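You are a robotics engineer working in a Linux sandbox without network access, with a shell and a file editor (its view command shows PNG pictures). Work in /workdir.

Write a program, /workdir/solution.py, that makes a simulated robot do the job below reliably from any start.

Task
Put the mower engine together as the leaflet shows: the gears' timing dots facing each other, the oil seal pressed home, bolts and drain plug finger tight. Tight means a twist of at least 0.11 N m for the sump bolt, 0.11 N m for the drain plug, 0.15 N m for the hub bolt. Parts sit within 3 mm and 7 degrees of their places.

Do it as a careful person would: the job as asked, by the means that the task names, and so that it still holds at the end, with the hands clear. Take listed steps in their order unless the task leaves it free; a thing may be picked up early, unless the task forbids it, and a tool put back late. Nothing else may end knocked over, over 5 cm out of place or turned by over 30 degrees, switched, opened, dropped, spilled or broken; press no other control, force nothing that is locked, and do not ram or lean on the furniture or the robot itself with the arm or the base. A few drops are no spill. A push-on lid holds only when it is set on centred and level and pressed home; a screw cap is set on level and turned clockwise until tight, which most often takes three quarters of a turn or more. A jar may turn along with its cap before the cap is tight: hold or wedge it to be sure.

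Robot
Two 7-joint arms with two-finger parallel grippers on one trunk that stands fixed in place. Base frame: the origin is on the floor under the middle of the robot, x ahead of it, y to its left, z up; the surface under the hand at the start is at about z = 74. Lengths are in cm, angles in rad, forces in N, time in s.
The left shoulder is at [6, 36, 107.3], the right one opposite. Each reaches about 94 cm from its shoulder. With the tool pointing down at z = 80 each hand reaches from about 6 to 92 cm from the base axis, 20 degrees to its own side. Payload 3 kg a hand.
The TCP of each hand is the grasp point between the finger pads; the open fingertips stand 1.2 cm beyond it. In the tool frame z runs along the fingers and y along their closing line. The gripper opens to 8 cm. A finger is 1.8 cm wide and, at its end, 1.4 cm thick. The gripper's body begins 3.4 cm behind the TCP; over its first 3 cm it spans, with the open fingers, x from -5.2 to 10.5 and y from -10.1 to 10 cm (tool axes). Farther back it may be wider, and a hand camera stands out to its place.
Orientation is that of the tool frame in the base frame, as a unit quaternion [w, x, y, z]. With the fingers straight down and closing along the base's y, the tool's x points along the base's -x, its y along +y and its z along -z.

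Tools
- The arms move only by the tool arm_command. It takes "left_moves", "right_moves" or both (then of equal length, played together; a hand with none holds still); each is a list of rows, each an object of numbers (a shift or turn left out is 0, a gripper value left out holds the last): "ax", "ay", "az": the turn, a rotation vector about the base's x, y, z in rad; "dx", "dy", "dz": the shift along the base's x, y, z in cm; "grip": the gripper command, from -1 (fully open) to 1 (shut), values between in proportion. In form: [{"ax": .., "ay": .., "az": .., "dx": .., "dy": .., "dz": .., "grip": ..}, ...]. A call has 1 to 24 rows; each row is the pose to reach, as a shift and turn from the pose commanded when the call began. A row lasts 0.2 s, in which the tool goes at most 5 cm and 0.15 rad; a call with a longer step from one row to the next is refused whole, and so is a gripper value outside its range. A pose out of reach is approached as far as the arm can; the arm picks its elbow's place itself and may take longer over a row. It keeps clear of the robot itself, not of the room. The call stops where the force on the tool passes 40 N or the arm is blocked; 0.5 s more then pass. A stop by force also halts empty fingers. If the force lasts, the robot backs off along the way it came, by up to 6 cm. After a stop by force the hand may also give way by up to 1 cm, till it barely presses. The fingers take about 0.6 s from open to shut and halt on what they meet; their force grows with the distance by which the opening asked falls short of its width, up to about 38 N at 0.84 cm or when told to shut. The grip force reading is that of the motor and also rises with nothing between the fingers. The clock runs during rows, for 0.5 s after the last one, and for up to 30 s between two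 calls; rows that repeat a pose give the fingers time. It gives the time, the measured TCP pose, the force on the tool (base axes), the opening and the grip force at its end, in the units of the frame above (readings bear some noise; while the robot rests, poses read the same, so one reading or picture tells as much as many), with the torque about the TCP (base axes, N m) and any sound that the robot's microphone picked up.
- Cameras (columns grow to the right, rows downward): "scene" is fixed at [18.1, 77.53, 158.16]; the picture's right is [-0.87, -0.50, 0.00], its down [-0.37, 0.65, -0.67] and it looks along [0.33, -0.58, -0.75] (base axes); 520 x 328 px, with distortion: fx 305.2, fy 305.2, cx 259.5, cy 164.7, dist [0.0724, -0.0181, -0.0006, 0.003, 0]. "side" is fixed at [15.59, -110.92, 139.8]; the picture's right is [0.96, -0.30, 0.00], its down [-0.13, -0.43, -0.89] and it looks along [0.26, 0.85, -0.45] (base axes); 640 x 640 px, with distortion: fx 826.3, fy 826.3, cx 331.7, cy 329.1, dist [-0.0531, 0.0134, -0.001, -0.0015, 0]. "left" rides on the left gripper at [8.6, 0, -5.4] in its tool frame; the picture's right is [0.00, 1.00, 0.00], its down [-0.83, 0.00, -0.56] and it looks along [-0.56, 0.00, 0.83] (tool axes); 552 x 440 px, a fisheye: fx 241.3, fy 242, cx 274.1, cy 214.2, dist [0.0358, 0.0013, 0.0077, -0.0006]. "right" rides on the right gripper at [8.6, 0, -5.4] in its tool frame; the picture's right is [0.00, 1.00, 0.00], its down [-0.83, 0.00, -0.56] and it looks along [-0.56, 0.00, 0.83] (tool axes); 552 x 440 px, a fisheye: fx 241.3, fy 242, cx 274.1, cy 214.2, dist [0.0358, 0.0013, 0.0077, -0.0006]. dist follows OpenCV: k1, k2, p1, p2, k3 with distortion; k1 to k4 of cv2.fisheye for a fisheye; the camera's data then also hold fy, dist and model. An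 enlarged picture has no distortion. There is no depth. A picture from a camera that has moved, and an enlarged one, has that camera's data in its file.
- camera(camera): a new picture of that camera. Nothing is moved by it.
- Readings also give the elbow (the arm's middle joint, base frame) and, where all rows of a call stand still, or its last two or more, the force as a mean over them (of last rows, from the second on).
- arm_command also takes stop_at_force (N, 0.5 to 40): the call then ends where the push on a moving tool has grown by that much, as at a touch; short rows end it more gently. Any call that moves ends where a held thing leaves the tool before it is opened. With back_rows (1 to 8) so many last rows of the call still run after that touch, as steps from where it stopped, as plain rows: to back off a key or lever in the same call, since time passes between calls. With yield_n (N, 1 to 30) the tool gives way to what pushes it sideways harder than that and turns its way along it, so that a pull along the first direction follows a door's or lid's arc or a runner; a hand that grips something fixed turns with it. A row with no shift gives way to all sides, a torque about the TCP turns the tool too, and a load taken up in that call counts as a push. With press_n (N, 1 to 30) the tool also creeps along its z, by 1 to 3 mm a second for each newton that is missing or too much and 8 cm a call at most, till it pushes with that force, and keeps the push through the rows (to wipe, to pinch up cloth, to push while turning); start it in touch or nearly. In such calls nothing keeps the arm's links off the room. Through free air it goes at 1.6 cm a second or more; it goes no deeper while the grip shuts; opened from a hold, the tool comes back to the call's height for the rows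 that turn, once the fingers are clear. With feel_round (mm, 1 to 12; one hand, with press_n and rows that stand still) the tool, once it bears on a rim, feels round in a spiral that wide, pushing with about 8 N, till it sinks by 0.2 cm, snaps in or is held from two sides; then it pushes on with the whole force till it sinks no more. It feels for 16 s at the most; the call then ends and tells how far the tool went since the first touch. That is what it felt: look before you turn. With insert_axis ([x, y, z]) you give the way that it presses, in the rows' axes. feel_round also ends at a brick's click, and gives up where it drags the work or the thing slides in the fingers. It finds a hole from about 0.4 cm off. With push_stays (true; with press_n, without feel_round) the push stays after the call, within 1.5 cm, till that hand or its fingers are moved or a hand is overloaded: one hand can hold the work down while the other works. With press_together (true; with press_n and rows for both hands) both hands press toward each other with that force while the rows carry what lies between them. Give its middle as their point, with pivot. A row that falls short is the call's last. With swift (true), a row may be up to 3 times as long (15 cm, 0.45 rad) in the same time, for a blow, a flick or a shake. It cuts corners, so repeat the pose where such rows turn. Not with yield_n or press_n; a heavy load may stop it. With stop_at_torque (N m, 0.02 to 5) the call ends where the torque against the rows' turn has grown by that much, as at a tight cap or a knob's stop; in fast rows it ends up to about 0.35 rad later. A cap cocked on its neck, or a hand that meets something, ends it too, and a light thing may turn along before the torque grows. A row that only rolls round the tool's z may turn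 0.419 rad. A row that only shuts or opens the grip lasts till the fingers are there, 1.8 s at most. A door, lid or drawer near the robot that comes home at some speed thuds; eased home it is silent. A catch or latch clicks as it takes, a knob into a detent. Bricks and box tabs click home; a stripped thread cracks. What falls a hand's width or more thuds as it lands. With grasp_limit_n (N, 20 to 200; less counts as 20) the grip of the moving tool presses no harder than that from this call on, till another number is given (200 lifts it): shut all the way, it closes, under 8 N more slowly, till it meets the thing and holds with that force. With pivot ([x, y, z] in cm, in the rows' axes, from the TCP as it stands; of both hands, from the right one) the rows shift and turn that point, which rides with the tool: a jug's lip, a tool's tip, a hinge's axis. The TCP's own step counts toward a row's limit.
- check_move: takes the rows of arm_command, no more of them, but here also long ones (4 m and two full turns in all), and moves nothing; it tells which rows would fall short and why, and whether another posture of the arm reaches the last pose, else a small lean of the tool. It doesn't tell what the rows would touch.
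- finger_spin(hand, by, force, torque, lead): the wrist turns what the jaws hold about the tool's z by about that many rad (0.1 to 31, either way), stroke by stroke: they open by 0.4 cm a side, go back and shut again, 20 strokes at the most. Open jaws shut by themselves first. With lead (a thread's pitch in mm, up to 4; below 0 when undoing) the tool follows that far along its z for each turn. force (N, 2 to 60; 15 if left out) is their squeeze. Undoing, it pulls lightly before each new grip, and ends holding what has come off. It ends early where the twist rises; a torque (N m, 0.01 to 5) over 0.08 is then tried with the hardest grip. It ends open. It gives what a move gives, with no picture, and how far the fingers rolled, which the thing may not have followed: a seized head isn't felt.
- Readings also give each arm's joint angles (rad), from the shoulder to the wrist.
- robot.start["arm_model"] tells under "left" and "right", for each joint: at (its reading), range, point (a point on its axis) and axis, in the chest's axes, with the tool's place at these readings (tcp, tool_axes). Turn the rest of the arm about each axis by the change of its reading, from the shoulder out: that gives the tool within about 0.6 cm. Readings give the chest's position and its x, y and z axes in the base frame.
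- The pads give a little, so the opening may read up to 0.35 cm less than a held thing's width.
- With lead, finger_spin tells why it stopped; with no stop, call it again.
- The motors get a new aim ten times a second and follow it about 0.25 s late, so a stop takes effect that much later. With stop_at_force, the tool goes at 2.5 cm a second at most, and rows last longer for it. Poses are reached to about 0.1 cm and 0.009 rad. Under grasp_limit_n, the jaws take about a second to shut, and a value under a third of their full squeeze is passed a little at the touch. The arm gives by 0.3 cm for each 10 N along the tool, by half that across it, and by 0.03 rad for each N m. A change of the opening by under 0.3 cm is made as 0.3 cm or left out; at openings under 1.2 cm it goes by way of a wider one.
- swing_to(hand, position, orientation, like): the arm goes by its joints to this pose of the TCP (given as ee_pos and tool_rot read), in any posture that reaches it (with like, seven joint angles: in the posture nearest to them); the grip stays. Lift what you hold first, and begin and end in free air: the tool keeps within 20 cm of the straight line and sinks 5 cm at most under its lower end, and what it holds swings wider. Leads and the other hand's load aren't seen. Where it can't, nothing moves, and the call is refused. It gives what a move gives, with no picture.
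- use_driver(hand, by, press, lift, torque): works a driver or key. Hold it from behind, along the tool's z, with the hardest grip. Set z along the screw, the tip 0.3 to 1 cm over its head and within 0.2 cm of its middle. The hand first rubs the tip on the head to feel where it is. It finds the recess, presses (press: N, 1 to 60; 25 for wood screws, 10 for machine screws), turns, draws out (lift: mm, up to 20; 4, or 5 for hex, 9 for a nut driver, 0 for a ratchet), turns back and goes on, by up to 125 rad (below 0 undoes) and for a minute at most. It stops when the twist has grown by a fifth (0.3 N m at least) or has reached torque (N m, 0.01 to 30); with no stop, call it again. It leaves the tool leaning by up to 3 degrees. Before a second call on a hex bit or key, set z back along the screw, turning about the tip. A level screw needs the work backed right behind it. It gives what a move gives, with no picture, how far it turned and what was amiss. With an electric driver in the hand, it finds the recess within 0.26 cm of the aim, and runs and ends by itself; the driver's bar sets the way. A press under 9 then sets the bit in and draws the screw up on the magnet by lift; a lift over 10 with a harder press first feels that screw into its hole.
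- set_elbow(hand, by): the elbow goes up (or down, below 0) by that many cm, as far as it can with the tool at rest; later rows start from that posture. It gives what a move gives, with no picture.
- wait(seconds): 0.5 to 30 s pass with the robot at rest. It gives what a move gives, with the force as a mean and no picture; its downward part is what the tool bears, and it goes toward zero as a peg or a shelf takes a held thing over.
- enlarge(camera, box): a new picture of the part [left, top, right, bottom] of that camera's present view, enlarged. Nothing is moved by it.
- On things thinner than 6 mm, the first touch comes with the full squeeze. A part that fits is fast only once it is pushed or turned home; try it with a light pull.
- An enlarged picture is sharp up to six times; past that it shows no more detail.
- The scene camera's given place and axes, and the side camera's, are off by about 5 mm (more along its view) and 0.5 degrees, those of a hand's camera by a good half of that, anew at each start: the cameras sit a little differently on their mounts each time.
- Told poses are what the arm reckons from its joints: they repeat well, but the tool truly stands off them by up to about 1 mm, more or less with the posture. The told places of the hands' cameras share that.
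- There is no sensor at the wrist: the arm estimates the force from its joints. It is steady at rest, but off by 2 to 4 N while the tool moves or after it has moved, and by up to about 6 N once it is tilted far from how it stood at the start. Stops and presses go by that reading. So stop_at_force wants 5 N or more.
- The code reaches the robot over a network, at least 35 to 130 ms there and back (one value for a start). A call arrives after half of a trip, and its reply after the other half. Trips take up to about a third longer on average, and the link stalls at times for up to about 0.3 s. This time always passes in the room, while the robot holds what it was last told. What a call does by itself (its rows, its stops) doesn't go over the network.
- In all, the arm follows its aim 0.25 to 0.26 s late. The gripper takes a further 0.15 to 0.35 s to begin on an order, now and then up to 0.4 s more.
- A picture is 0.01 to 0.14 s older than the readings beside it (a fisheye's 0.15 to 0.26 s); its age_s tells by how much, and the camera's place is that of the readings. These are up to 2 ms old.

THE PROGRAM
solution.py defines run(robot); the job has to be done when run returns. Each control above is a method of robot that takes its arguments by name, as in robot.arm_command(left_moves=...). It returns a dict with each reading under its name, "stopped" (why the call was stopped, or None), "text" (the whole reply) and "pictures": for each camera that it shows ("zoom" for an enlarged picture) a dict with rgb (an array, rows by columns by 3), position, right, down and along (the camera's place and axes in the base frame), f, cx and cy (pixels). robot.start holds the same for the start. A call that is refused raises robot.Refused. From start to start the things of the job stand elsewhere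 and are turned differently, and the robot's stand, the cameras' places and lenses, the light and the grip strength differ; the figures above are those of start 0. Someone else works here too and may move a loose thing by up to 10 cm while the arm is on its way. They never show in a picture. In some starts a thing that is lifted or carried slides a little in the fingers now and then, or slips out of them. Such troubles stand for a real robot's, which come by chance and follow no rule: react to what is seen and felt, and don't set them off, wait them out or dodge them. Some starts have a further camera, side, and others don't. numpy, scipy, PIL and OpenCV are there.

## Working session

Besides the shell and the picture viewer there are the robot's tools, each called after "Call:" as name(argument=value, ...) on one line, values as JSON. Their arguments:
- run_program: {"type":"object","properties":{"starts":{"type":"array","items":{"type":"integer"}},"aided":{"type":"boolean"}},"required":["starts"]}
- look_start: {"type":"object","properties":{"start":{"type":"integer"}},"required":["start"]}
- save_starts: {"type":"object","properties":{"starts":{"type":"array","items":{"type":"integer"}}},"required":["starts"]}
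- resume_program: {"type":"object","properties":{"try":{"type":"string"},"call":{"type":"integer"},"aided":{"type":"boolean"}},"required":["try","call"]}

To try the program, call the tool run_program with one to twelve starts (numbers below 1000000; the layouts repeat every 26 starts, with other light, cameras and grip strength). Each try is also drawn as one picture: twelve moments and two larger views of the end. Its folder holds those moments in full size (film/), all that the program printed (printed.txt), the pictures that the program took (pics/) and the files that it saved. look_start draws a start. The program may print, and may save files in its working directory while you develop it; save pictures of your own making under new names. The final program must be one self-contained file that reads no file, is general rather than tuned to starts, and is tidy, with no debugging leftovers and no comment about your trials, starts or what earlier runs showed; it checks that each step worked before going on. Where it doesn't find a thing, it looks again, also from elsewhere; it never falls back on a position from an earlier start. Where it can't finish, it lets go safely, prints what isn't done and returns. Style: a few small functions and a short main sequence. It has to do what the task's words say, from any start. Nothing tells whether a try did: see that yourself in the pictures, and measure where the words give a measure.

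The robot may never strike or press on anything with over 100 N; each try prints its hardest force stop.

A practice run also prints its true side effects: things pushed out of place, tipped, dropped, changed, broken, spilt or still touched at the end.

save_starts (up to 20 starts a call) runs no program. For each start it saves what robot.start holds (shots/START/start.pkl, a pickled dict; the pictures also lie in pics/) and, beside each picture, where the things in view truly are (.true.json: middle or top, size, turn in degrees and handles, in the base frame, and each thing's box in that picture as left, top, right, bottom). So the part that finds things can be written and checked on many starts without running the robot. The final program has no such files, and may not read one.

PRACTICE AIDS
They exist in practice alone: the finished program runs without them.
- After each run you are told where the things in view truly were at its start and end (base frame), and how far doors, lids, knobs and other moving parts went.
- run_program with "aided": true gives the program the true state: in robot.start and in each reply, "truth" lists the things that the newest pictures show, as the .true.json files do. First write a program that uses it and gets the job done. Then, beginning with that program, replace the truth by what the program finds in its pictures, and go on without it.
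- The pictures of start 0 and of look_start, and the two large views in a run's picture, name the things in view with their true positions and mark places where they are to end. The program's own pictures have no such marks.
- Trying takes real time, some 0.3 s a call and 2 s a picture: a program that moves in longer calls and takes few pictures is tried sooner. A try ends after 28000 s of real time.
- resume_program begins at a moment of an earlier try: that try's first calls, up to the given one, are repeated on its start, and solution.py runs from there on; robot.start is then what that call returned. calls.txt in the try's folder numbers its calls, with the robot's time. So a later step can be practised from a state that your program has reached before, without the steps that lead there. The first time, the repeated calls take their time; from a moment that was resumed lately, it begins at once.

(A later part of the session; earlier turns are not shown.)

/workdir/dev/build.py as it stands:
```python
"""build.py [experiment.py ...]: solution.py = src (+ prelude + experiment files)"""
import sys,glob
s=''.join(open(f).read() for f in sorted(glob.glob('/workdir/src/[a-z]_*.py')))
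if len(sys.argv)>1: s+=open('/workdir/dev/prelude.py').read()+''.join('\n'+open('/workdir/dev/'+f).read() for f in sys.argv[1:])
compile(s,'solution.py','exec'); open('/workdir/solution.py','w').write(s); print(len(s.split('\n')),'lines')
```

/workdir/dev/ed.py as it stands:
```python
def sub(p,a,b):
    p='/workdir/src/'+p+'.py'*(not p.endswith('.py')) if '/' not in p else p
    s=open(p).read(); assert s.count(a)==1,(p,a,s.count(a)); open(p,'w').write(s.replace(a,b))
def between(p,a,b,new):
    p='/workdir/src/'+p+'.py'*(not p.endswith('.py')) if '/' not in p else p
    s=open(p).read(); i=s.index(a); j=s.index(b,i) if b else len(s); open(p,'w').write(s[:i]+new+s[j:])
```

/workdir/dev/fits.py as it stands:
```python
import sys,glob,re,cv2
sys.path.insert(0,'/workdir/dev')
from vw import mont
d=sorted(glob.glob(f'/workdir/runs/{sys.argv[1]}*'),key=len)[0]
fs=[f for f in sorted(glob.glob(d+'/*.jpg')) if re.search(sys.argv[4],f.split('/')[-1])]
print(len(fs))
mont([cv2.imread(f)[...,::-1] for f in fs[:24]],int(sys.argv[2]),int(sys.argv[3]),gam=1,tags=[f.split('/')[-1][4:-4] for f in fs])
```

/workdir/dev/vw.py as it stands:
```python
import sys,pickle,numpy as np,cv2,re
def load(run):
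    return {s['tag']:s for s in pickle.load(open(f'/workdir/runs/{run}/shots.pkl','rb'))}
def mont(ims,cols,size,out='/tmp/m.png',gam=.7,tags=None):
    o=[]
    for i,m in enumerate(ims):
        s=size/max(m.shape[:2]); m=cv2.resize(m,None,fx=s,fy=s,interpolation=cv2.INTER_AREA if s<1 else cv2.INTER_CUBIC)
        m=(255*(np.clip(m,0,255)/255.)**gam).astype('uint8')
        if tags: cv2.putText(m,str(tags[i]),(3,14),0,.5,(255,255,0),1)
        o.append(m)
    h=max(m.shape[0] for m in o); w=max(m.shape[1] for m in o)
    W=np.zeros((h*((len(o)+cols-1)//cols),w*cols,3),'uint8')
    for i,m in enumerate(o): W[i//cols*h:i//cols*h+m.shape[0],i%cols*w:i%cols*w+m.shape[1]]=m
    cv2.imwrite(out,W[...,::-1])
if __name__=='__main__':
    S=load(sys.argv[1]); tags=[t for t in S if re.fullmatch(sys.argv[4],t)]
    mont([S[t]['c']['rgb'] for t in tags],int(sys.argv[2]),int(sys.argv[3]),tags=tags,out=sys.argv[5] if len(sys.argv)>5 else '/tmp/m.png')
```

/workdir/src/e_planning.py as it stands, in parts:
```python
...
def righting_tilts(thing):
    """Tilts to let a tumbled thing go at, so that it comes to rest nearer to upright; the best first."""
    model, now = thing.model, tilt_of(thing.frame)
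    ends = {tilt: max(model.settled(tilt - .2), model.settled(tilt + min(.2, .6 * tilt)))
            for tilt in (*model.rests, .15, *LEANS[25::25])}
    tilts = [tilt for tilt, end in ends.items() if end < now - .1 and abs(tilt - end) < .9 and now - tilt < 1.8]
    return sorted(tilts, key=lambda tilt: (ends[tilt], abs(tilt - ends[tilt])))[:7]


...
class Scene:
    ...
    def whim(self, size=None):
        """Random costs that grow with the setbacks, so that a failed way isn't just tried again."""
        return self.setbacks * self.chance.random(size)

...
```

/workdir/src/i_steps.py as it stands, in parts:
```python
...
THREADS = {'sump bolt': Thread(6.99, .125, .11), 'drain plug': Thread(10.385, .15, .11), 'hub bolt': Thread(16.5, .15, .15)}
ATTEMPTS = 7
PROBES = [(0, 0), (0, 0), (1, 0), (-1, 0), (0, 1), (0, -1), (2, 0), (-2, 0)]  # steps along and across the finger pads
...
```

```bash
cd /workdir && cat src/f_handling.py
```

```text
# ------------------------------------------------------------------------------------- handling

Dot = collections.namedtuple('Dot', 'place weights contrast')
DOTS = {'crank gear': Dot((0, 1.75, 1.2), (0, 1, -1), .15), 'camshaft': Dot((0, -3.05, 5.8), (-1, 0, 0), .12)}


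def rise(scene, hand):
    gap = scene.level + CRUISE - hand.tool[2, 3]
    if gap > 1:
        lifts = np.minimum([.4, 1, 2, 3.5, 6, *range(9, int(gap) + 8, 4)], gap)
        hand.send(np.outer(lifts[:np.argmax(lifts) + 1], [0, 0, 1, 0, 0, 0]))


def cruise(scene, hand, goal, joints):
    """Swing to a pose high above the bench; in stages, if the arm can't do it at once."""
    arrived = hand.swing(goal, joints)
    if arrived is None:
        postures = np.linspace(hand.reading('joint angles'), joints, 5)[1:]
        tools = hand.arm.forward(postures)[0]
        tools[:, 2, 3], tools[-1] = np.maximum(tools[:, 2, 3], scene.level + CRUISE), goal
        arrived = all(map(hand.swing, tools, hand.arm.solve(tools, postures)[0]))
    if not arrived:
        raise Trouble('the arm did not get there')


def park(scene, hand):
    goal = pose((30, math.copysign(62, hand.arm.shoulder[1]), scene.level + CRUISE + 4)) @ DOWN
    if norm(goal[:3, 3] - hand.tool[:3, 3]) > 3:
        rise(scene, hand)
        cruise(scene, hand, goal, hand.arm.postures(goal[None])[0][0])


def fly(scene, hand, tool, joints):
    """Bring a hand to cruising height above a pose; the other hand makes room first."""
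    rise(scene, hand)
    for other in scene.hands:
        if other is not hand:
            park(scene, other)
    cruise(scene, hand, scene.perch(hand, tool), joints)


def headroom(scene, hand, tool, room):
    """How far above a pose the hand has to be to have that much room all round."""
    skin = hand_skin(round(hand.opening, 1))
    return lift_needed(scene.blocks(), spread(tool[None], skin), skin[:, 3] + room)[0]


def lower(scene, hand, goal, opening=None):
    """Down to a pose: briskly through free air, guarded near things and with a load."""
    brisk = max(scene.level + 11 - goal[2, 3], headroom(scene, hand, goal, 2))
    if not hand.load and hand.tool[2, 3] > goal[2, 3] + brisk + 1:
        hand.move(raised(goal, brisk), stride=4, grip=opening)
    elif opening:
        hand.grip(opening)
    if norm(goal[:3, 3] - hand.tool[:3, 3]) > .15 and hand.creep(goal) > .3:
        raise Trouble('the hand met something on its way down')


def leanings(model, frame, floor):
    """The frame of a lying thing with one end or the other propped up."""
    middle, skin = carry(frame, model.height / 2 * Z), model.skin(.5)
    frames = np.array([turned(frame, pitch * laid(frame)[:3, 1], middle) for pitch in np.linspace(-.6, .6, 13)])
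    return raised(frames, floor - spread(frames, skin)[..., 2].min(1))


def fit_tumbled(thing, views, frame, floor, reach, screens):
    """Refine the frame of a thing that isn't upright; at rest on the floor, if that fits about as well."""
    model, spin, along = thing.model, .08 * (not thing.round), flat(0, 0, floor, heading(frame[:3, 2]))
    centre, tilt = model.height / 2 * Z, min(model.rests, key=lambda tilt: abs(tilt - tilt_of(frame)))
    rest = along @ model.tipped(tilt) @ inv(laid(frame)) @ frame
    rest = shifted(rest, (carry(frame, centre) - carry(rest, centre)) * [1, 1, 0])
    axes, level = laid(frame)[:3, [2, 1, 0]], np.c_[np.eye(3), rest[:3, 2], Y, Z]
    frame, share = refine(model, views, frame, (.2, .2, .15, spin, .05, .05), reach, screens, axes, centre)
    rest, other = refine(model, views, rest, (.2, .2, .02, spin, 0, .05), reach + .1, screens, level, centre)
    return rest if other > share - .06 else frame, max(share, other)


def locate(scene, thing, views, span=1., sweep=None, propped=True):
    """Fit a resting thing to the pictures, within span of its known place; returns the share of edges that fit."""
    model, screens, floor = thing.model, scene.screens(thing), scene.floor(thing.foot)
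    tilted = math.sin(tilt_of(thing.frame)) > .1
    sweep = sweep or min(.3, span / model.radius / 4 * (1 + 2 * tilted))
    angles = np.linspace(-sweep, sweep, max(7, int(sweep / .05))) if tilted or not thing.round else [0]
    frames = [turned(thing.frame, angle * Z, thing.middle) for angle in angles]
    steps, reach = np.linspace(-span, span, 21), max(.12, span / 6)
    starts = [likeliest(model, views, frames, grid(steps, steps, [0]), span / 10, screens, .03 / span)]
    if thing.lying and propped:
        frames = [turned(frame, angle * Z, thing.middle) for frame in leanings(model, starts[0], floor) for angle in (-.08, 0, .08)]
        starts.append(likeliest(model, views, frames, grid(*[np.linspace(-1, 1, 17)] * 2, [0]), .12, screens, .02))
    fits = []
    for handicap, frame in zip((0, .04), starts):
        if thing.kind in THREADED:
            frame = likeliest(model, views, thing.rolls(frame), grid(*[steps[9:12]] * 2, [0]), span / 10, screens)
        frame, share = (refine(model, views, frame, (.2, .2, .05, 0, 0, .08 * (not thing.round)), reach, screens)
                        if thing.upright else fit_tumbled(thing, views, frame, floor, reach, screens))
        fits.append((share - handicap, laid(frame) if thing.lying else frame))
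    share, frame = max(fits, key=lambda fit: fit[0])
    thing.frame = frame if share > .35 else thing.frame
    return share


def shows(scene, thing, view):
    """The share of a thing's edges that a picture has where they are expected; None if the thing is hidden."""
    points, normals = view.model_edges(thing.model, thing.frame, scene.screens(thing))
    if len(points) > 20:
        return view.match(view.pixels(points), normals, max(2., .1 * view.scale(thing.place)))[1].mean()
    return None


def read_dot(scene, thing, views):
    """Turn a gear's frame by whole teeth to where its timing dot shows; returns whether it shows."""
    dot = DOTS[thing.kind]
    frames = thing.frame @ spins(next(prism.count for prism in thing.model.prisms if isinstance(prism, Gear)))
    points, contrast, weight = spread(frames, dot.place + grid(*[(-.07, .07)] * 2, [0])), 0, 1e-9
    for view in views:
        seen = view.sees(points.mean(1) + .1 * Z, scene.screens()) * view.scale(thing.place)
        tone = np.log(view.sample(view.pixels(points)).mean(1)) @ dot.weights
        contrast, weight = contrast + seen * (tone - np.maximum(np.roll(tone, 2), np.roll(tone, -2))), weight + seen
    contrast = contrast / weight + np.zeros(len(frames))
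    second, best = np.argsort(contrast)[-2:]
    clear = contrast[best] > max(dot.contrast, 1.6 * contrast[second])
    thing.frame = frames[best * clear]
    return clear


def route(scene, hand, goal, joints, berth):
    """Tool poses and postures on the way to a goal, which keep a berth from the engine's middle while they can."""
    postures = np.linspace(hand.reading('joint angles'), hand.arm.solve(goal[None], joints[None])[0][0], 200)
    middle = carry(scene.bench, ENGINE_MIDDLE)[:2]
    places = hand.arm.forward(postures)[0][:, :2, 3] - middle
    places = np.r_[places[:1], unit(places) * np.maximum(norm(places, axis=1, keepdims=True), berth), places[-1:]] + middle
    line = np.c_[places, np.r_[postures[:1], postures, postures[-1:]]]
    lengths = np.r_[0, np.cumsum(abs(np.diff(line, axis=0) / (8, 8, *[.5] * 7)).max(1) + 1e-6)]
    shares = np.linspace(0, 1, 1 + math.ceil(lengths[-1]))
    line = np.array([np.interp(shares * lengths[-1], lengths, column) for column in line.T]).T
    tools = hand.arm.forward(line[:, 2:])[0]
    tools[:, :3, 3] = np.c_[line[:, :2], np.interp(shares, (0, 1), (hand.aim[2, 3], goal[2, 3]))]
    tools[0], tools[-1] = hand.aim, goal
    return tools, hand.arm.solve(tools, line[:, 2:])[0]


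def skim(scene, hand, tools, postures, margin):
    """The same way, as low as the things under it allow; gives the postures' strain too."""
    passed = np.array([part_way(*ends, share) for ends in itertools.pairwise(tools) for share in np.linspace(0, 1, 7)])
    balls = hand.arm.balls(np.linspace(postures[:-1], postures[1:], 7, axis=1).reshape(-1, 7))
    points = np.r_[hand_skin(round(hand.opening, 1))[:, :3], carry(inv(hand.grasp), hand.load.model.skin(.8))]
    blocks, sunk = [box(-200, 200, -200, 200, 0, scene.level + 1.5), *scene.blocks()], passed[:, 2, 3] - scene.level
    lifts = np.maximum(lift_needed(blocks, spread(raised(passed, -sunk), points), np.full(len(points), margin)),
                       lift_needed(blocks, balls - sunk[:, None, None] * Z, FOREARM[:, 2] + 1))
    heights = scene.level + lifts.reshape(-1, 7).max(1)
    tools = raised(tools, np.maximum(np.r_[heights, tools[-1, 2, 3]], np.r_[tools[0, 2, 3], heights]) - tools[:, 2, 3])
    return tools, *hand.arm.solve(tools, postures)


def waypoints(scene, hand, frame, joints, tries):
    """A way for the held thing to above a frame: low and round the engine at first, higher and straighter on later tries."""
    central, margin = norm((frame - scene.bench)[:2, 3]) < 1, 1.8 + hand.load.model.radius / 6 + 2.2 * tries
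    for berth in (15, 11, 0)[2 if central else tries:]:
        tools, postures, strain = skim(scene, hand, *route(scene, hand, frame @ hand.grasp, joints, berth), margin)
        strain += crowding([hand.arm.other_shoulder], hand.arm.balls(postures), FOREARM[:, 2])
        if strain.max() < 2 + 2 * strain[[0, -1]].max() < np.inf and abs(np.diff(postures, axis=0)).max() < .8:
            break
    return tools, postures


def ferry(scene, hand, frame, joints):
    """Carry the held thing to above a frame; where it doesn't get on, go back a little and try another way."""
    for tries in range(3):
        hand.creep(waypoints(scene, hand, frame, joints, tries)[0][0], 30)
        if hand.load.model.radius > 5 or tries:
            regard(scene, hand)
        for tool, posture in zip(*waypoints(scene, hand, frame, joints, tries)):
            before = hand.aim
            if not close(tool, before, .2, .02) and not hand.glide(tool, posture):
                hand.creep(before, 20)
                break
        else:
            return
    raise Trouble(f'the {hand.load.kind} met something on its way')


def regard(scene, hand):
    """Look at the held thing, and note how it sits in the fingers."""
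    thing, grasp = hand.load, hand.grasp
    thing.frame, model = hand.tool @ inv(grasp), thing.model
    view, screens, centre = hand.look(thing.corners(.8)), scene.screens(), grasp[:3, 3]
    views = [view.reddened() if thing.kind == 'gasket' else view]
    side, up = hand.tool[:3, 1], thing.frame[:3, 2]
    axes, spin = np.c_[unit(np.cross(side, up)), side, up], .06 * (not thing.round)

    def fitted(frame, tilt, handicap):
        slack = (.15, .06, .1, .4 * tilt, tilt, spin)
        frame, share = refine(model, views, frame, slack, .15 + model.radius * tilt, screens, axes, centre)
        return share - handicap, frame

    shifts = grid(np.linspace(-.3, .3, 7), np.linspace(-.15, .15, 5), (-.1, 0, .1)) @ axes.T
    near = likeliest(model, views, thing.rolls(thing.frame), shifts, .1, screens, .2)
    fits = [fitted(near, 0, 0), fitted(near, .06, .06)]
    if max(fit[0] for fit in fits) < .7 or model.height > 3 * model.radius:
        turns = grid([0], np.linspace(-.6, .6, 17), np.linspace(-.18, .18, 9) if model.radius > 5 else [0]) @ axes.T
        frames = [turned(frame, vector, hand.tool[:3, 3]) for vector in turns for frame in thing.rolls(thing.frame)]
        shifts = grid(np.linspace(-.6, .6, 9), [0], np.linspace(-1.2, .3, 11)) @ axes.T
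        fits.append(fitted(likeliest(model, views, frames, shifts, .15 + model.radius / 50, screens), .06, .07))
    share, frame = max(fits, key=lambda fit: fit[0])
    thing.frame = frame
    if share < .35:
        raise Trouble(f'the {thing.kind} is not seen in the hand')
    hand.grasp = inv(thing.frame) @ hand.tool


def sight_case(scene, hand, near):
    """How far from its known place this hand sees the engine round a point, and the pictures."""
    views = [hand.look(), hand.look(near + 4 * grid((-1, 1), (-1, 1), (0,)))]
    target = next((thing for thing in scene.things if thing.kind == 'cover' and thing.seated), scene.case)
    screens = scene.screens(target) + ([(hand.load.model, hand.load.frame)] if hand.load else [])
    shifts = grid(*[np.linspace(-.4, .4, 11)] * 2, (-.12, 0, .12))
    frame = likeliest(target.model, views, [target.frame], shifts, .08, screens, .1)
    frame, share = refine(target.model, views, frame, (.1, .1, .06, 0, 0, 0), .12, screens)
    return (frame[:3, 3] - target.place) * (share > .3), views
```

```bash
cd /workdir && sed -n 140,156p runs/048_start20/log.txt | cut -c1-260; echo ...; sed -n 318,340p runs/048_start20/log.txt | cut -c1-260; echo; sed -n 225,262p runs/048_start22/log.txt | cut -c1-330; echo; sed -n 425,442p runs/048_start25/log.txt | cut -c1-260
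```

```text
   119 t293 arm_c l 3x[-0.12, 0.12, -0.3, 0.0, 0.0, -0.02] {'stop_at_force': 16} -> [-0.31, 0.2, 21.31] side -32 tilt 49.8 F[2.8, -0.4, 1.1] M[0.09, 0.14, -0.15] o3.01 g40.7 w1
   120 t299 arm_c l 24x[0.0, 0.0, -5.38, 0.0, -0.0, -0.0] {'stop_at_force': 10} -> [-0.29, 0.17, 15.9] side -31 tilt 49.8 F[2.9, -1.5, 0.2] M[0.15, 0.22, -0.05] o3.01 g41.5 w4
   121 t301 arm_c l 23x[0.0, 0.0, -5.14, 0.0, -0.0, -0.0] {'stop_at_force': 10} -> [-0.34, 0.15, 14.06] side -31 tilt 49.7 F[0.2, -3.2, 1.1] M[0.1, 0.21, -0.09] o3.01 g40.8 w2 left hand out of reach, approached as far as the arm can: row 9 (row 9: joint 6 at i
   122 t305 arm_c l 10x[-0.09, 0.13, 7.7, 0.0, -0.0, -0.0] {'stop_at_force': 10.0} -> [-0.35, 0.3, 21.77] side -31 tilt 49.8 F[2.9, 0.7, -1.5] M[-0.01, 0.02, -0.24] o2.98 g41.0 w3
  fit_0123_044_crankgear share 0.87 at [-0.091  0.211 18.984] yaw 4.2 axis [0.    0.001 1.   ] moved [-0.039 -0.022 -0.027] turned [0.002 0.003 3.97 ]
  fit_0123_045_crankgear share 0.87 at [-0.12   0.209 18.997] yaw 4.2 axis [0.02  0.003 1.   ] moved [-0.069 -0.024 -0.014] turned [-0.07   1.127  4.024]
  fit_0125_046_case share 0.87 at [-0.046  0.071 -0.056] yaw -0.0 axis [0. 0. 1.] moved [-0.046  0.071 -0.056] turned [0. 0. 0.]
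   126 t307 arm_c l 4x[0.3, -0.2, -0.47, 0.0, -0.0, -0.07] {'stop_at_force': 16} -> [-0.03, 0.09, 21.32] side -36 tilt 49.8 F[3.0, -0.3, -0.2] M[0.13, 0.07, -0.05] o2.98 g41.1 w1
   127 t313 arm_c l 24x[0.0, 0.0, -5.38, -0.0, 0.0, -0.0] {'stop_at_force': 10} -> [-0.22, 0.11, 15.92] side -36 tilt 49.7 F[-0.4, 0.3, 1.8] M[-0.03, 0.29, -0.07] o2.98 g40.7 w5
   128 t314 arm_c l 23x[0.0, 0.0, -5.14, -0.0, 0.0, -0.0] {'stop_at_force': 10} -> [-0.25, 0.12, 15.52] side -36 tilt 49.9 F[-0.1, 0.5, 0.3] M[-0.15, 0.17, -0.13] o2.98 g41.8 w1 stopped in row 5 (left hand): the force on the tool changed by as much as was aske
   129 t316 arm_c l 21x[0.0, 0.0, -4.75, -0.0, 0.0, -0.0] {'stop_at_force': 10} -> [-0.25, 0.12, 15.5] side -35 tilt 50.0 F[-0.3, 0.9, 1.6] M[-0.08, 0.21, -0.14] o2.98 g40.7 w1 stopped in row 3 (left hand): the force on the tool changed by as much as was asked
   130 t317 arm_c l 9x[0.0, 0.0, 6.19, -0.0, 0.0, -0.0] {'stop_at_force': 10.0} -> [-0.22, 0.08, 15.59] side -36 tilt 49.3 F[1.7, -0.3, 2.6] M[-0.11, 0.2, -0.12] o2.98 g40.9 w1 stopped in row 2 (left hand): the force on the tool changed by as much as was asked
   131 t318 arm_c l 9x[0.0, 0.0, 6.1, -0.0, 0.0, -0.0] {'stop_at_force': 10.0} -> [-0.22, 0.09, 15.52] side -36 tilt 49.5 F[-0.8, 0.0, -1.6] M[-0.07, -0.01, 0.0] o2.98 g41.1 w1 stopped in row 2 (left hand): the force on the tool changed by as much as was asked
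Trouble: the hand met something on its way down.
>> withdraw 131 t318
>> set_down 131 t318   
   132 t323 arm_c l 10x[0.0, 0.0, 7.56, 0.0, 0.0, 0.0] {'stop_at_force': 30} -> [-0.09, 0.11, 23.18] side -36 tilt 49.6 F[2.5, 0.6, -1.2] M[0.01, 0.08, -0.09] o2.98 g41.5 w3
...
  fit_0281_076_case share 0.86 at [-0.056  0.002 -0.053] yaw -0.0 axis [0. 0. 1.] moved [0.024 0.002 0.067] turned [0. 0. 0.]
  fit_0281_077_strainer share 0.66 at [-5.451 -2.394  5.774] yaw -0.0 axis [0. 0. 1.] moved [-0.003 -0.     0.027] turned [0. 0. 0.]
GAUGE strainer 0.03 z 5.83 share 0.66
CHECKPOINT 281 {'after': ['strainer']}
>> install 281 t691 governor gear
>> approach 281 t691 governor gear@[19.1, 24.0, 1.0] left cost 3.0 w1.6 o2.5 to [-5.0, 4.0, 7.0]/0
   282 t695 arm_c l 10x[0.0, 0.0, 22.07, 0.0, 0.0, 0.0]  -> [-5.61, -2.53, 34.12] side 45 tilt 40.2 F[0.8, -3.0, 1.6] M[0.17, 0.09, 0.05] o2.85 g0.1 w1
   283 t697 swing l   -> [19.14, 23.98, 34.03] side 167 tilt 15.1 F[0.6, 0.2, 0.5] M[-0.06, -0.04, 0.03] o2.85 g0.1 dq 0.01 q [0.204, 0.41, -0.012, 1.559, 0.024, 0.909, -0.052] w1
   284 t699 arm_c l 2x[0.0, 0.0, 0.0, 0.0, 0.0, 0.0] g8.0  -> [19.14, 23.89, 34.04] side 166 tilt 15.2 F[-0.3, 0.1, 0.1] M[-0.05, -0.13, 0.02] o7.97 g0.0 w1
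   286 t702 arm_c l 8x[-0.0, 0.01, -20.34, 0.0, 0.0, 0.0]  -> [19.18, 23.89, 13.66] side 166 tilt 15.2 F[-0.9, -0.1, 0.5] M[0.06, -0.15, 0.08] o7.97 g0.1 w1
  fit_0287_078_governorgear share 0.93 at [19.114 23.99   0.015] yaw 1.1 axis [0. 0. 1.] moved [-0.02   0.002  0.057] turned [0.    0.    2.923]
   288 t703 arm_c l 3x[-0.02, -0.01, -2.67, 0.0, 0.0, -0.01]  -> [19.12, 23.9, 11.06] side 166 tilt 15.1 F[-0.8, -1.1, 1.2] M[0.12, -0.13, 0.04] o7.97 g0.1 w0
   289 t706 arm_c l 7x[0.0, 0.0, -4.79, 0.0, -0.0, 0.0] {'stop_at_force': 10.0} -> [19.15, 23.87, 6.25] side 166 tilt 15.1 F[-1.8, -1.6, 0.4] M[0.14, -0.29, 0.07] o7.97 g0.0 w1
  fit_0290_079_governorgear share 0.54 at [19.102 23.994  0.035] yaw 1.1 axis [0. 0. 1.] moved [-0.012  0.004  0.02 ] turned [0.    0.    0.798]
Trouble: the governor gear is not where it was.
>> withdraw 290 t706
   291 t709 arm_c l 11x[0.0, 0.0, 27.8, 0.0, 0.0, 0.0]  -> [19.1, 23.96, 33.98] side 166 tilt 15.1 F[-0.9, -0.9, 0.8] M[0.05, -0.14, 0.0] o7.97 g0.1 w1
>> take_stock 291 t709
   292 t712 swing l   -> [-28.14, 64.05, 38.08] side -180 tilt 0.3 F[0.1, -2.4, 0.9] M[0.34, -0.11, 0.01] o7.97 g0.1 dq 0.03 q [-0.792, -0.649, -0.028, 2.552, -0.014, 1.241, -0.81] w1
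   293 t715 swing r   -> [-6.34, -42.39, 34.01] side 180 tilt 0.1 F[-0.7, 0.1, -0.5] M[-0.29, 0.08, 0.05] o2.23 g0.1 dq 0.01 q [-0.175, -0.251, -0.01, 2.325, -0.005, 1.07, -0.18] w1
   294 t717 arm_c r 3x[0.0, 0.0, 0.0, 0.0, 0.0, 0.0] g8.0  -> [-6.28, -42.24, 34.01] side 180 tilt 0.1 F[-1.1, -0.3, -0.5] M[-0.29, -0.06, 0.02] o7.97 g0.0 w1
   296 t720 swing r   -> [16.02, -33.24, 33.94] side -90 tilt 15.0 F[-2.3, -1.4, 0.5] M[0.05, -0.38, -0.09] o7.97 g0.1 dq 0.01 q [0.094, 0.421, -0.023, 1.475, -0.265, 1.271, -1.421] w1
   298 t722 swing r   -> [14.07, -3.68, 34.03] side -60 tilt 14.9 F[-0.3, 0.3, -0.3] M[-0.31, 0.09, -0.02] o7.97 g0.0 dq 0.00 q [0.52, 0.586, -0.04, 1.222, -0.244, 1.333, -1.552] w1

   159 t341 arm_c r 2x[0.0, 0.0, 0.0, 0.0, 0.0, 0.0] g2.3  -> [-11.15, 8.06, 11.13] side -43 tilt 15.1 F[1.3, -0.5, -0.6] M[0.03, 0.15, 0.07] o2.35 g0.1 w1
   160 t344 arm_c r 9x[-0.0, -0.01, -3.46, -0.0, 0.0, 0.0] {'stop_at_force': 10.0} -> [-11.12, 8.09, 7.67] side -43 tilt 15.1 F[0.1, -0.5, -1.8] M[0.13, 0.02, -0.04] o2.35 g0.1 w1
   161 t345 arm_c r 2x[0.0, 0.0, 0.0, 0.0, 0.0, 0.0] g0.0 {'grasp_limit_n': 200} -> [-11.13, 8.09, 7.67] side -43 tilt 15.1 F[0.2, -0.4, -1.6] M[0.07, 0.06, -0.08] o1.34 g37.7 w1
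>> insert 161 t345 right cost 2.1 w1.44 o2.34 to [-0.0, 5.4, 2.4]/0
   162 t351 arm_c r 15x[0.0, 0.0, 12.36, 0.0, 0.0, 0.0] {'stop_at_force': 30} -> [-11.12, 7.99, 19.99] side -43 tilt 15.1 F[0.0, 0.3, -2.3] M[0.04, -0.13, 0.06] o1.34 g38.0 w4
   163 t355 arm_c r 5x[5.5, -0.88, 3.45, -0.0, 0.0, -0.02] {'stop_at_force': 16} -> [-5.67, 7.16, 23.47] side -44 tilt 15.0 F[-0.1, -0.6, -3.0] M[0.05, -0.14, 0.09] o1.34 g37.7 w2
   164 t358 arm_c r 4x[5.61, -1.76, 0.0, -0.0, -0.0, -0.02] {'stop_at_force': 16} -> [0.06, 5.4, 23.49] side -45 tilt 15.0 F[-0.7, -1.1, -2.3] M[0.07, -0.01, 0.15] o1.34 g38.2 w2
   165 t364 arm_c r 13x[0.0, 0.0, -10.98, -0.0, -0.0, -0.0] {'stop_at_force': 10.0} -> [0.04, 5.4, 12.53] side -45 tilt 15.0 F[0.4, 0.3, -2.4] M[0.07, -0.05, -0.03] o1.34 g38.0 w3
  fit_0166_084_camshaft share 0.91 at [0.051 5.376 4.965] yaw 0.2 axis [ 0.002 -0.001  1.   ] moved [-0.013  0.018 -0.061] turned [ 0.   -0.    0.12]
  fit_0166_085_camshaft share 0.92 at [0.076 5.33  4.967] yaw 0.2 axis [-0.001  0.006  1.   ] moved [ 0.012 -0.028 -0.058] turned [-0.385 -0.193  0.169]
  fit_0168_086_case share 0.84 at [0.029 0.04  0.071] yaw 0.1 axis [0. 0. 1.] moved [ 0.029 -0.04   0.071] turned [0. 0. 0.]
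   169 t365 arm_c r 3x[0.04, 0.03, -0.35, -0.0, 0.0, -0.0] {'stop_at_force': 16} -> [0.06, 5.42, 12.17] side -45 tilt 15.0 F[1.3, -1.1, -2.0] M[0.11, 0.25, -0.12] o1.34 g38.0 w1
   170 t368 arm_c r 11x[0.0, 0.0, -2.1, 0.0, -0.0, -0.0] {'stop_at_force': 10} -> [0.03, 5.44, 10.07] side -45 tilt 15.0 F[1.3, 1.3, -1.9] M[-0.13, 0.01, -0.04] o1.34 g37.6 w2
   171 t369 arm_c r 2x[0.0, 0.0, 0.0, 0.0, 0.0, 0.0] g2.2  -> [0.04, 5.44, 10.07] side -45 tilt 15.0 F[1.3, 1.1, -0.6] M[-0.12, 0.0, -0.06] o2.26 g0.0 w1
   172 t372 arm_c r 8x[0.04, -0.03, 2.54, 0.0, 0.0, 0.0]  -> [0.07, 5.43, 12.64] side -45 tilt 15.0 F[1.8, -1.5, -1.5] M[0.15, 0.0, -0.11] o2.26 g0.0 w1
>> gauge 172 t372  camshaft@[-0.0, 5.4, 6.4] 1.50
  fit_0174_087_case share 0.80 at [0.024 0.036 0.051] yaw 0.1 axis [0. 0. 1.] moved [ 0.024 -0.044  0.051] turned [0. 0. 0.]
  fit_0174_088_camshaft share 0.76 at [0.028 5.433 2.482] yaw 0.1 axis [0. 0. 1.] moved [ 0.011 -0.004  0.031] turned [0.    0.    0.029]
GAUGE camshaft 0.03 z 2.43 share 0.76
CHECKPOINT 175 {'after': ['camshaft']}
>> install 175 t372 strainer
Trouble: the strainer is not in sight.
>> withdraw 175 t372
   176 t374 arm_c r 10x[0.0, 0.0, 21.35, 0.0, 0.0, 0.0]  -> [0.04, 5.39, 33.99] side -45 tilt 15.0 F[-0.9, -0.6, -2.0] M[-0.04, -0.13, 0.02] o2.26 g0.0 w1
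>> take_stock 176 t374
   177 t377 swing r   -> [-7.91, -33.93, 34.03] side -150 tilt 0.4 F[-0.1, 0.6, -1.0] M[0.0, 0.14, 0.04] o2.26 g0.0 dq 0.00 q [0.274, -0.616, 0.003, 2.635, 0.003, 1.119, -0.246] w1
   178 t379 arm_c r 3x[0.0, 0.0, 0.0, 0.0, 0.0, 0.0] g8.0  -> [-7.97, -33.87, 34.0] side -150 tilt 0.2 F[-0.5, -0.7, 1.7] M[0.29, -0.01, 0.09] o7.97 g0.1 w1
   180 t382 swing r   -> [18.25, -34.4, 33.93] side -90 tilt 14.9 F[0.1, -0.9, -0.5] M[0.12, 0.02, 0.01] o7.97 g0.1 dq 0.01 q [0.251, 0.215, -0.028, 1.766, -0.264, 1.23, -1.251] w1
   182 t384 swing r   -> [14.9, -4.03, 33.92] side -60 tilt 15.0 F[0.2, -1.2, -1.0] M[0.06, -0.02, 0.01] o7.97 g0.1 dq 0.02 q [0.688, 0.489, -0.016, 1.37, -0.26, 1.332, -1.354] w1
   184 t386 swing r   -> [-14.25, -3.34, 34.0] side -90 tilt 14.7 F[-0.3, 0.7, -0.7] M[0.05, -0.19, 0.0] o7.97 g0.1 dq 0.13 q [0.885, -0.052, 0.133, 2.073, -0.134, 1.339, -0.511] w1
   186 t388 swing r   -> [1.63, 10.51, 33.93] side -30 tilt 15.0 F[0.2, -0.4, -2.2] M[0.08, -0.05, -0.02] o7.97 g0.0 dq 0.04 q [0.956, 0.45, 0.0, 1.44, -0.276, 1.239, -1.574] w1
   187 t390 arm_c r 5x[0.0, 0.0, -7.0, 0.0, 0.0, 0.0] g8.0  -> [1.62, 10.47, 26.96] side -30 tilt 15.0 F[0.6, 0.8, -1.5] M[-0.02, 0.03, -0.12] o7.97 g0.0 w1
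   189 t392 arm_c r 6x[0.0, 0.0, 7.01, 0.0, 0.0, 0.0]  -> [1.62, 10.43, 34.0] side -30 tilt 15.0 F[0.5, -0.6, -1.8] M[0.14, 0.11, -0.05] o7.97 g0.0 w1
   190 t394 swing r   -> [-11.99, 7.22, 34.04] side 30 tilt 15.1 F[2.2, 0.4, -1.9] M[0.03, 0.18, -0.15] o7.97 g0.0 dq 0.06 q [0.993, 0.016, 0.073, 2.093, -0.185, 0.815, -2.492] w1
   191 t396 arm_c r 5x[0.0, 0.0, -7.0, 0.0, 0.0, 0.0] g8.0  -> [-12.04, 7.27, 27.02] side 30 tilt 14.9 F[1.1, -0.9, -1.0] M[0.14, 0.09, -0.06] o7.97 g0.0 w0
   193 t398 arm_c r 6x[0.0, 0.0, 6.97, 0.0, 0.0, 0.0]  -> [-12.02, 7.18, 33.95] side 30 tilt 14.9 F[0.3, -0.6, -0.9] M[-0.03, -0.05, -0.03] o7.97 g0.0 w1
   194 t400 swing r   -> [-13.16, 2.95, 34.02] side -60 tilt 15.0 F[0.3, 0.2, -1.7] M[-0.09, -0.06, -0.02] o7.97 g0.1 dq 0.11 q [0.983, 0.079, 0.106, 1.929, -0.236, 1.288, -0.92] w1
   195 t402 arm_c r 5x[0.0, 0.0, -7.0, 0.0, 0.0, 0.0] g8.0  -> [-13.17, 2.93, 26.97] side -60 tilt 15.0 F[0.1, 0.8, 0.0] M[-0.07, -0.04, -0.04] o7.97 g0.0 w0

CHECKPOINT 351 {'after': ['dowel']}
>> install 351 t726 gasket
>> approach 351 t726 gasket@[9.8, -28.9, 1.2] right cost 6.4 w0.87 o1.77 to [0.0, 0.0, 8.7]/0
   352 t734 arm_c r 10x[0.0, 0.0, 21.97, 0.0, 0.0, 0.0]  -> [-0.88, 11.05, 33.98] side -60 tilt 14.9 F[1.2, -1.1, 0.2] M[0.0, 0.08, -0.19] o1.88 g0.1 w2
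   353 t736 swing r   -> [14.75, -25.39, 34.02] side -82 tilt 30.1 F[1.2, -0.7, 0.5] M[-0.03, 0.14, -0.25] o1.88 g0.0 dq 0.02 q [0.168, 0.529, -0.086, 1.358, -0.504, 1.274, -1.457] w1
   354 t737 arm_c r 2x[0.0, 0.0, 0.0, 0.0, 0.0, 0.0] g8.0  -> [14.82, -25.28, 34.02] side -82 tilt 30.0 F[2.1, -1.0, -0.6] M[-0.12, 0.19, -0.26] o7.99 g0.0 w1
   356 t740 arm_c r 8x[0.01, -0.01, -20.71, 0.0, 0.0, 0.0]  -> [14.8, -25.28, 13.31] side -82 tilt 30.0 F[2.5, -0.4, 0.5] M[0.1, 0.19, -0.07] o7.99 g0.1 w1
  fit_0357_103_gasket share 0.91 at [  9.724 -28.92    1.29 ] yaw 0.1 axis [0. 0. 1.] moved [-0.04   0.014  0.114] turned [ 0.  0. -0.]
   358 t741 arm_c r 3x[-0.03, 0.0, -2.32, -0.0, -0.0, -0.0]  -> [14.76, -25.3, 10.97] side -82 tilt 30.0 F[1.8, -3.1, -0.4] M[0.15, 0.03, -0.17] o7.99 g0.0 w0
   359 t744 arm_c r 8x[0.0, 0.0, -5.07, -0.0, -0.0, -0.0] {'stop_at_force': 10.0} -> [14.74, -25.31, 5.94] side -82 tilt 30.0 F[1.2, -0.9, 1.4] M[0.03, 0.13, 0.02] o7.99 g0.0 w1
  fit_0360_104_gasket share 0.84 at [  9.728 -28.91    1.29 ] yaw 0.1 axis [0. 0. 1.] moved [ 0.004  0.01  -0.   ] turned [0.    0.    0.344]
>> pick 360 t744 gasket@[9.7, -28.9, 1.3] right cost 6.4 w0.87 o1.77 to [0.0, 0.0, 8.7]/0
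   361 t746 arm_c r 2x[0.0, 0.0, 0.0, 0.0, 0.0, 0.0] g1.8  -> [14.74, -25.31, 5.95] side -82 tilt 30.0 F[1.1, -1.0, 1.3] M[0.04, 0.12, 0.03] o1.76 g0.1 w1
   362 t749 arm_c r 9x[-0.01, 0.01, -3.49, 0.0, 0.0, -0.0] {'stop_at_force': 10.0} -> [14.73, -25.3, 2.43] side -82 tilt 30.0 F[1.0, -1.5, 0.2] M[0.1, -0.01, -0.08] o1.76 g0.1 w1
   363 t750 arm_c r 2x[0.0, 0.0, 0.0, 0.0, 0.0, 0.0] g0.0 {'grasp_limit_n': 20} -> [14.73, -25.3, 2.44] side -82 tilt 30.0 F[1.1, -1.5, 0.1] M[0.11, -0.01, -0.08] o0.0 g0.1 w1
   364 t752 arm_c r 2x[0.0, 0.0, 0.0, 0.0, 0.0, 0.0] g1.8  -> [14.73, -25.3, 2.44] side -82 tilt 30.0 F[1.0, -1.5, 0.1] M[0.1, -0.02, -0.07] o1.81 g0.1 w1
Trouble: the fingers missed the gasket.
>> withdraw 364 t752
```

```bash
cd /workdir && dev/lg 048_start20 90 260 '>>|Trouble|GAUGE|reach' 250 | head -30; dev/lg 048_start20 121 121 . 500; echo; dev/lg 048_start25 364 440 '>>|Trouble|GAUGE|gasket|g0.0' 200 | head -40
```

```text
>> insert 92 t219 left cost 7.5 w3.1 o4.0 to [0.0,0.0,8.0]/0
 107 t273 arm_c l 23x[0.0,0.0,-5.14] {'saf': 10} -> [-0.33,0.15,13.52] side -30 tilt 49.3 F[2.2,0.2,-1.1] o3.01 g41.1 w2 left hand out of reach,approached as far as the arm can: row 11 (row 11: joint 6 at its end (1 is at the shoulder); short by 0.3 
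 114 t287 arm_c l 23x[0.0,0.0,-5.14] {'saf': 10} -> [-0.36,0.14,13.72] side -31 tilt 49.5 F[-0.5,3.9,2.5] o3.01 g40.8 w2 left hand out of reach,approached as far as the arm can: row 10 (row 10: joint 6 at its end (1 is at the shoulder); short by 0.3 
 121 t301 arm_c l 23x[0.0,0.0,-5.14] {'saf': 10} -> [-0.34,0.15,14.06] side -31 tilt 49.7 F[0.2,-3.2,1.1] o3.01 g40.8 w2 left hand out of reach,approached as far as the arm can: row 9 (row 9: joint 6 at its end (1 is at the shoulder); short by 0.4 cm
Trouble: the hand met something on its way down.
>> withdraw 131 t318
>> set_down 131 t318 
>> take_stock 150 t386
>> install 188 t482 crank gear
>> approach 188 t482 crank gear@[32.0,29.8,1.1] left cost 8.0 w3.1 o4.0 to [0.0,0.0,7.8]/0
>> pick 196 t507 crank gear@[31.9,29.8,1.1] left cost 8.0 w3.1 o4.0 to [0.0,0.0,7.8]/0
>> insert 199 t515 left cost 8.0 w3.1 o4.0 to [0.0,0.0,7.8]/0
>> gauge 216 t576 crank gear@[0.0,0.0,8.1] 2.27
GAUGE crank gear -0.22 z 6.78 share 0.78
>> install 223 t583 camshaft
>> approach 223 t583 camshaft@[7.5,13.9,4.0] right cost 1.9 w1.44 o2.34 to [0.0,5.4,2.4]/0
>> pick 233 t599 camshaft@[7.4,13.8,4.0] right cost 1.9 w1.44 o2.34 to [0.0,5.4,2.4]/0
>> insert 236 t605 right cost 1.9 w1.44 o2.34 to [0.0,5.4,2.4]/0
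>> gauge 251 t642 camshaft@[0.0,5.4,6.4] 1.50
GAUGE camshaft 0.03 z 2.43 share 0.83
>> install 254 t642 strainer
>> approach 254 t642 strainer@[-14.7,1.0,1.6] left cost 3.7 w2 o2.9 to [-5.4,-2.4,6.0]/0
 121 t301 arm_c l 23x[0.0,0.0,-5.14] {'saf': 10} -> [-0.34,0.15,14.06] side -31 tilt 49.7 F[0.2,-3.2,1.1] o3.01 g40.8 w2 left hand out of reach,approached as far as the arm can: row 9 (row 9: joint 6 at its end (1 is at the shoulder); short by 0.4 cm and 0.0 rad)

Trouble: the fingers missed the gasket.
>> withdraw 364 t752
 365 t755 arm_c r 12x[0.0,0.0,31.55] -> [14.7,-25.22,33.96] side -82 tilt 29.9 F[1.4,-1.1,-1.4] o1.81 g0.0 w1
>> take_stock 365 t755
 369 t762 swing r -> [16.41,-34.3,33.98] side -90 tilt 15.0 F[0.5,-1.2,1.4] o7.99 g0.0 dq 0.02 w1
 373 t767 swing r -> [-14.79,-4.27,33.9] side -90 tilt 15.0 F[2.4,-1.7,0.0] o7.99 g0.0 dq 0.01 w1
 375 t770 swing r -> [4.26,13.02,33.97] side -60 tilt 15.1 F[2.0,-1.0,1.8] o7.99 g0.0 dq 0.06 w1
 378 t774 arm_c r 6x[0.0,0.0,7.07] -> [4.27,13.01,34.02] side -60 tilt 15.0 F[0.8,-0.4,-0.7] o7.99 g0.0 w1
 382 t780 arm_c r 6x[0.0,0.0,6.98] -> [-12.96,10.68,34.01] side -0 tilt 15.1 F[-0.7,-3.7,-0.8] o7.99 g0.0 w1
 383 t781 swing r -> [-15.64,0.4,33.97] side -30 tilt 15.1 F[1.2,-1.3,0.4] o7.99 g0.0 dq 0.00 w1
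 384 t783 arm_c r 5x[0.0,0.0,-7.0] g8.0 -> [-15.65,0.5,26.94] side -30 tilt 15.1 F[0.5,0.0,1.0] o7.99 g0.0 w1
 386 t785 arm_c r 6x[0.0,0.0,7.04] -> [-15.63,0.46,33.99] side -30 tilt 15.1 F[1.6,-2.2,-1.3] o7.99 g0.0 w1
 388 t788 arm_c r 5x[0.0,0.0,-7.0] g8.0 -> [-1.96,-3.19,26.95] side -30 tilt 14.9 F[-1.0,-1.5,0.1] o7.99 g0.0 w1
 393 t797 swing r -> [6.44,16.25,33.99] side -0 tilt 14.8 F[0.6,-0.7,0.7] o7.99 g0.0 dq 0.03 w1
 396 t804 swing l -> [14.2,44.82,34.05] side 60 tilt 14.8 F[0.2,-0.8,1.0] o4.59 g0.0 dq 0.02 w1
 397 t806 arm_c l 3x[0.0,0.0,0.0] g8.0 -> [14.28,44.67,34.1] side 60 tilt 14.7 F[-0.1,-0.7,0.4] o7.99 g0.0 w1
 401 t842 swing l -> [-11.15,3.48,34.04] side 120 tilt 15.0 F[-0.2,1.4,2.2] o7.99 g0.0 dq 0.02 w10
STOCK ['leaflet@[26.0,-0.5,13.0]','cover@[-9.6,31.4,2.9]','hub@[5.7,32.0,1.7]','pulley@[4.4,42.2,0.9]','seal@[-14.5,16.0,0.6]','drain plug@[-5.9,-37.3,4.6]','sump bolt@[-2.1,-28.3,0.6]/84','sump bolt@
>> install 403 t844 gasket
>> approach 403 t844 gasket@[9.7,-28.9,1.2] right cost 6.9 w0.87 o1.77 to [-0.0,0.0,8.7]/0
 404 t856 arm_c l 6x[0.0,0.0,7.03] -> [-11.17,3.33,34.09] side 120 tilt 15.0 F[0.0,-0.2,-0.2] o7.99 g0.0 w4
 fit_0409_113_gasket share 0.90 at [ 9.741 -28.933 1.261] yaw 0.2 moved [0.022 0.002 0.076] turned [ 0. 0. -0.411]
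 410 t866 arm_c r 3x[0.02,0.04,-2.32] -> [14.76,-25.61,10.96] side -82 tilt 30.1 F[1.4,-0.8,-0.4] o7.99 g0.0 w1
 411 t870 arm_c r 8x[0.0,0.0,-5.1] {'saf': 10.0} -> [14.78,-25.58,5.87] side -82 tilt 30.1 F[3.4,-1.1,0.0] o7.99 g0.0 w1
 fit_0412_114_gasket share 0.83 at [ 9.748 -28.926 1.292] yaw 0.1 moved [0.036 0.007 0.031] turned [ 0. 0. -0.254]
>> pick 412 t870 gasket@[9.7,-28.9,1.4] right cost 6.9 w0.87 o1.77 to [-0.0,0.0,8.7]/0
 414 t876 arm_c r 9x[0.02,-0.0,-3.47] {'saf': 10.0} -> [14.81,-25.61,2.4] side -82 tilt 30.1 F[0.5,0.1,-0.3] o1.69 g0.0 w1
 415 t878 arm_c r 2x[0.0,0.0,0.0] g0.0 {'grasp_limit_n': 20} -> [14.81,-25.61,2.41] side -82 tilt 30.1 F[0.6,0.1,-0.3] o0.7 g25.0 w1
>> insert 415 t878 right cost 6.9 w0.87 o1.77 to [-0.0,0.0,8.7]/0
 fit_0417_115_gasket share 0.22 at [ 9.651 -28.867 9.622] yaw 0.3 axis [ 0. -0. 1.] moved [-0.027 0.049 -0. ] turned [0. 0. 0.179]
 fit_0417_116_gasket share 0.31 at [ 9.812 -29.086 9.448] yaw 3.0 axis [ 0.02 -0.068 0.998] moved [ 0.134 -0.169 -0.174] turned [3.908 1.042 2.78 ]
 fit_0417_117_gasket share 0.84 at [ 9.909 -29.721 9.546] yaw 7.7 axis [ 0.006 -0.001 1. ] moved [-0.125 -0.065 -0.076] turned [0.077 0.34 2.404]
 fit_0423_118_gasket share 0.81 at [-0.085 0.031 9.954] yaw 0.3 axis [0.003 0.003 1. ] moved [-0.07 0.046 -0.066] turned [-0. -0. -0.018]
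 fit_0423_119_gasket share 0.82 at [-0.088 0.034 9.97 ] yaw 0.4 axis [0.001 0.003 1. ] moved [-0.072 0.049 -0.05 ] turned [ 0.012 -0.159 0.008]
>> gauge 429 t915 gasket@[0.0,0.0,8.1] 2.18
 fit_0431_122_gasket share 0.87 at [0.057 0.044 7.967] yaw 0.6 axis [0.003 0.001 1. ] moved [ 0.05 0.065 -0.046] turned [-0.054 1.899 0.513]
GAUGE gasket -0.05 z 7.95 share 0.87
CHECKPOINT 431 {'after': ['gasket']}
>> install 431 t915 cover
>> approach 431 t915 cover@[-9.6,31.4,2.9] left cost 4.3 w4.36 o5.260000000000001 to [0.0,0.0,8.1]/0
```

```bash
cd /workdir && python3 dev/fits.py 048_start25 3 500 '0(357|360)_.*gasket' && ls -la /tmp/m.png
```

```text
2
-rw-r--r-- 1 agent agent 621993 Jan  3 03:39 /tmp/m.png
```

```bash
cd /workdir && dev/e <<'EOF'
from ed import *
sub('e_planning','return self.setbacks * self.chance.random(size)','return min(self.setbacks, 4) * self.chance.random(size)')
sub('e_planning','abs(tilt - ends[tilt])))[:7]','abs(tilt - ends[tilt])))[:8]')
sub('i_steps','ATTEMPTS = 7','ATTEMPTS = 10')
EOF
python3 dev/build.py full.py && rm -rf dev/src_049 && cp -r src dev/src_049 && dev/r dev/dry.py 13,15,7 && cat dev/full.py
```

```text
2494 lines
13 ['gasket: cost 6.1', 'sump bolt: shift 5.4 83>83', 'sump bolt: shift 3.3 84>84', 'seal: cost 6.8'] 34s
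15 ['gasket: cost 6.9', 'sump bolt: shift 3.9 83>83', 'sump bolt: shift 2.6 84>84, cost 7.0', 'hub bolt: shift 2.0 74>74'] 36s
7 ['crank gear: cost 6.6', 'spool: shift hub 1.2 0>0, nudge 1.9 [-0.4  0.9] o0', 'gasket: cost 6.4', 'sump bolt: shift 4.3 83>83', 'sump bolt: shift 2.4 84>84', 'sump bolt: nudge 14.8 [0.5 0.8] o7.5, nudge 5.0 [0.3 1. ] o7.5, shift 8.6 84>84', 'hub bolt: shift 4.7 74>74'] 162s
```

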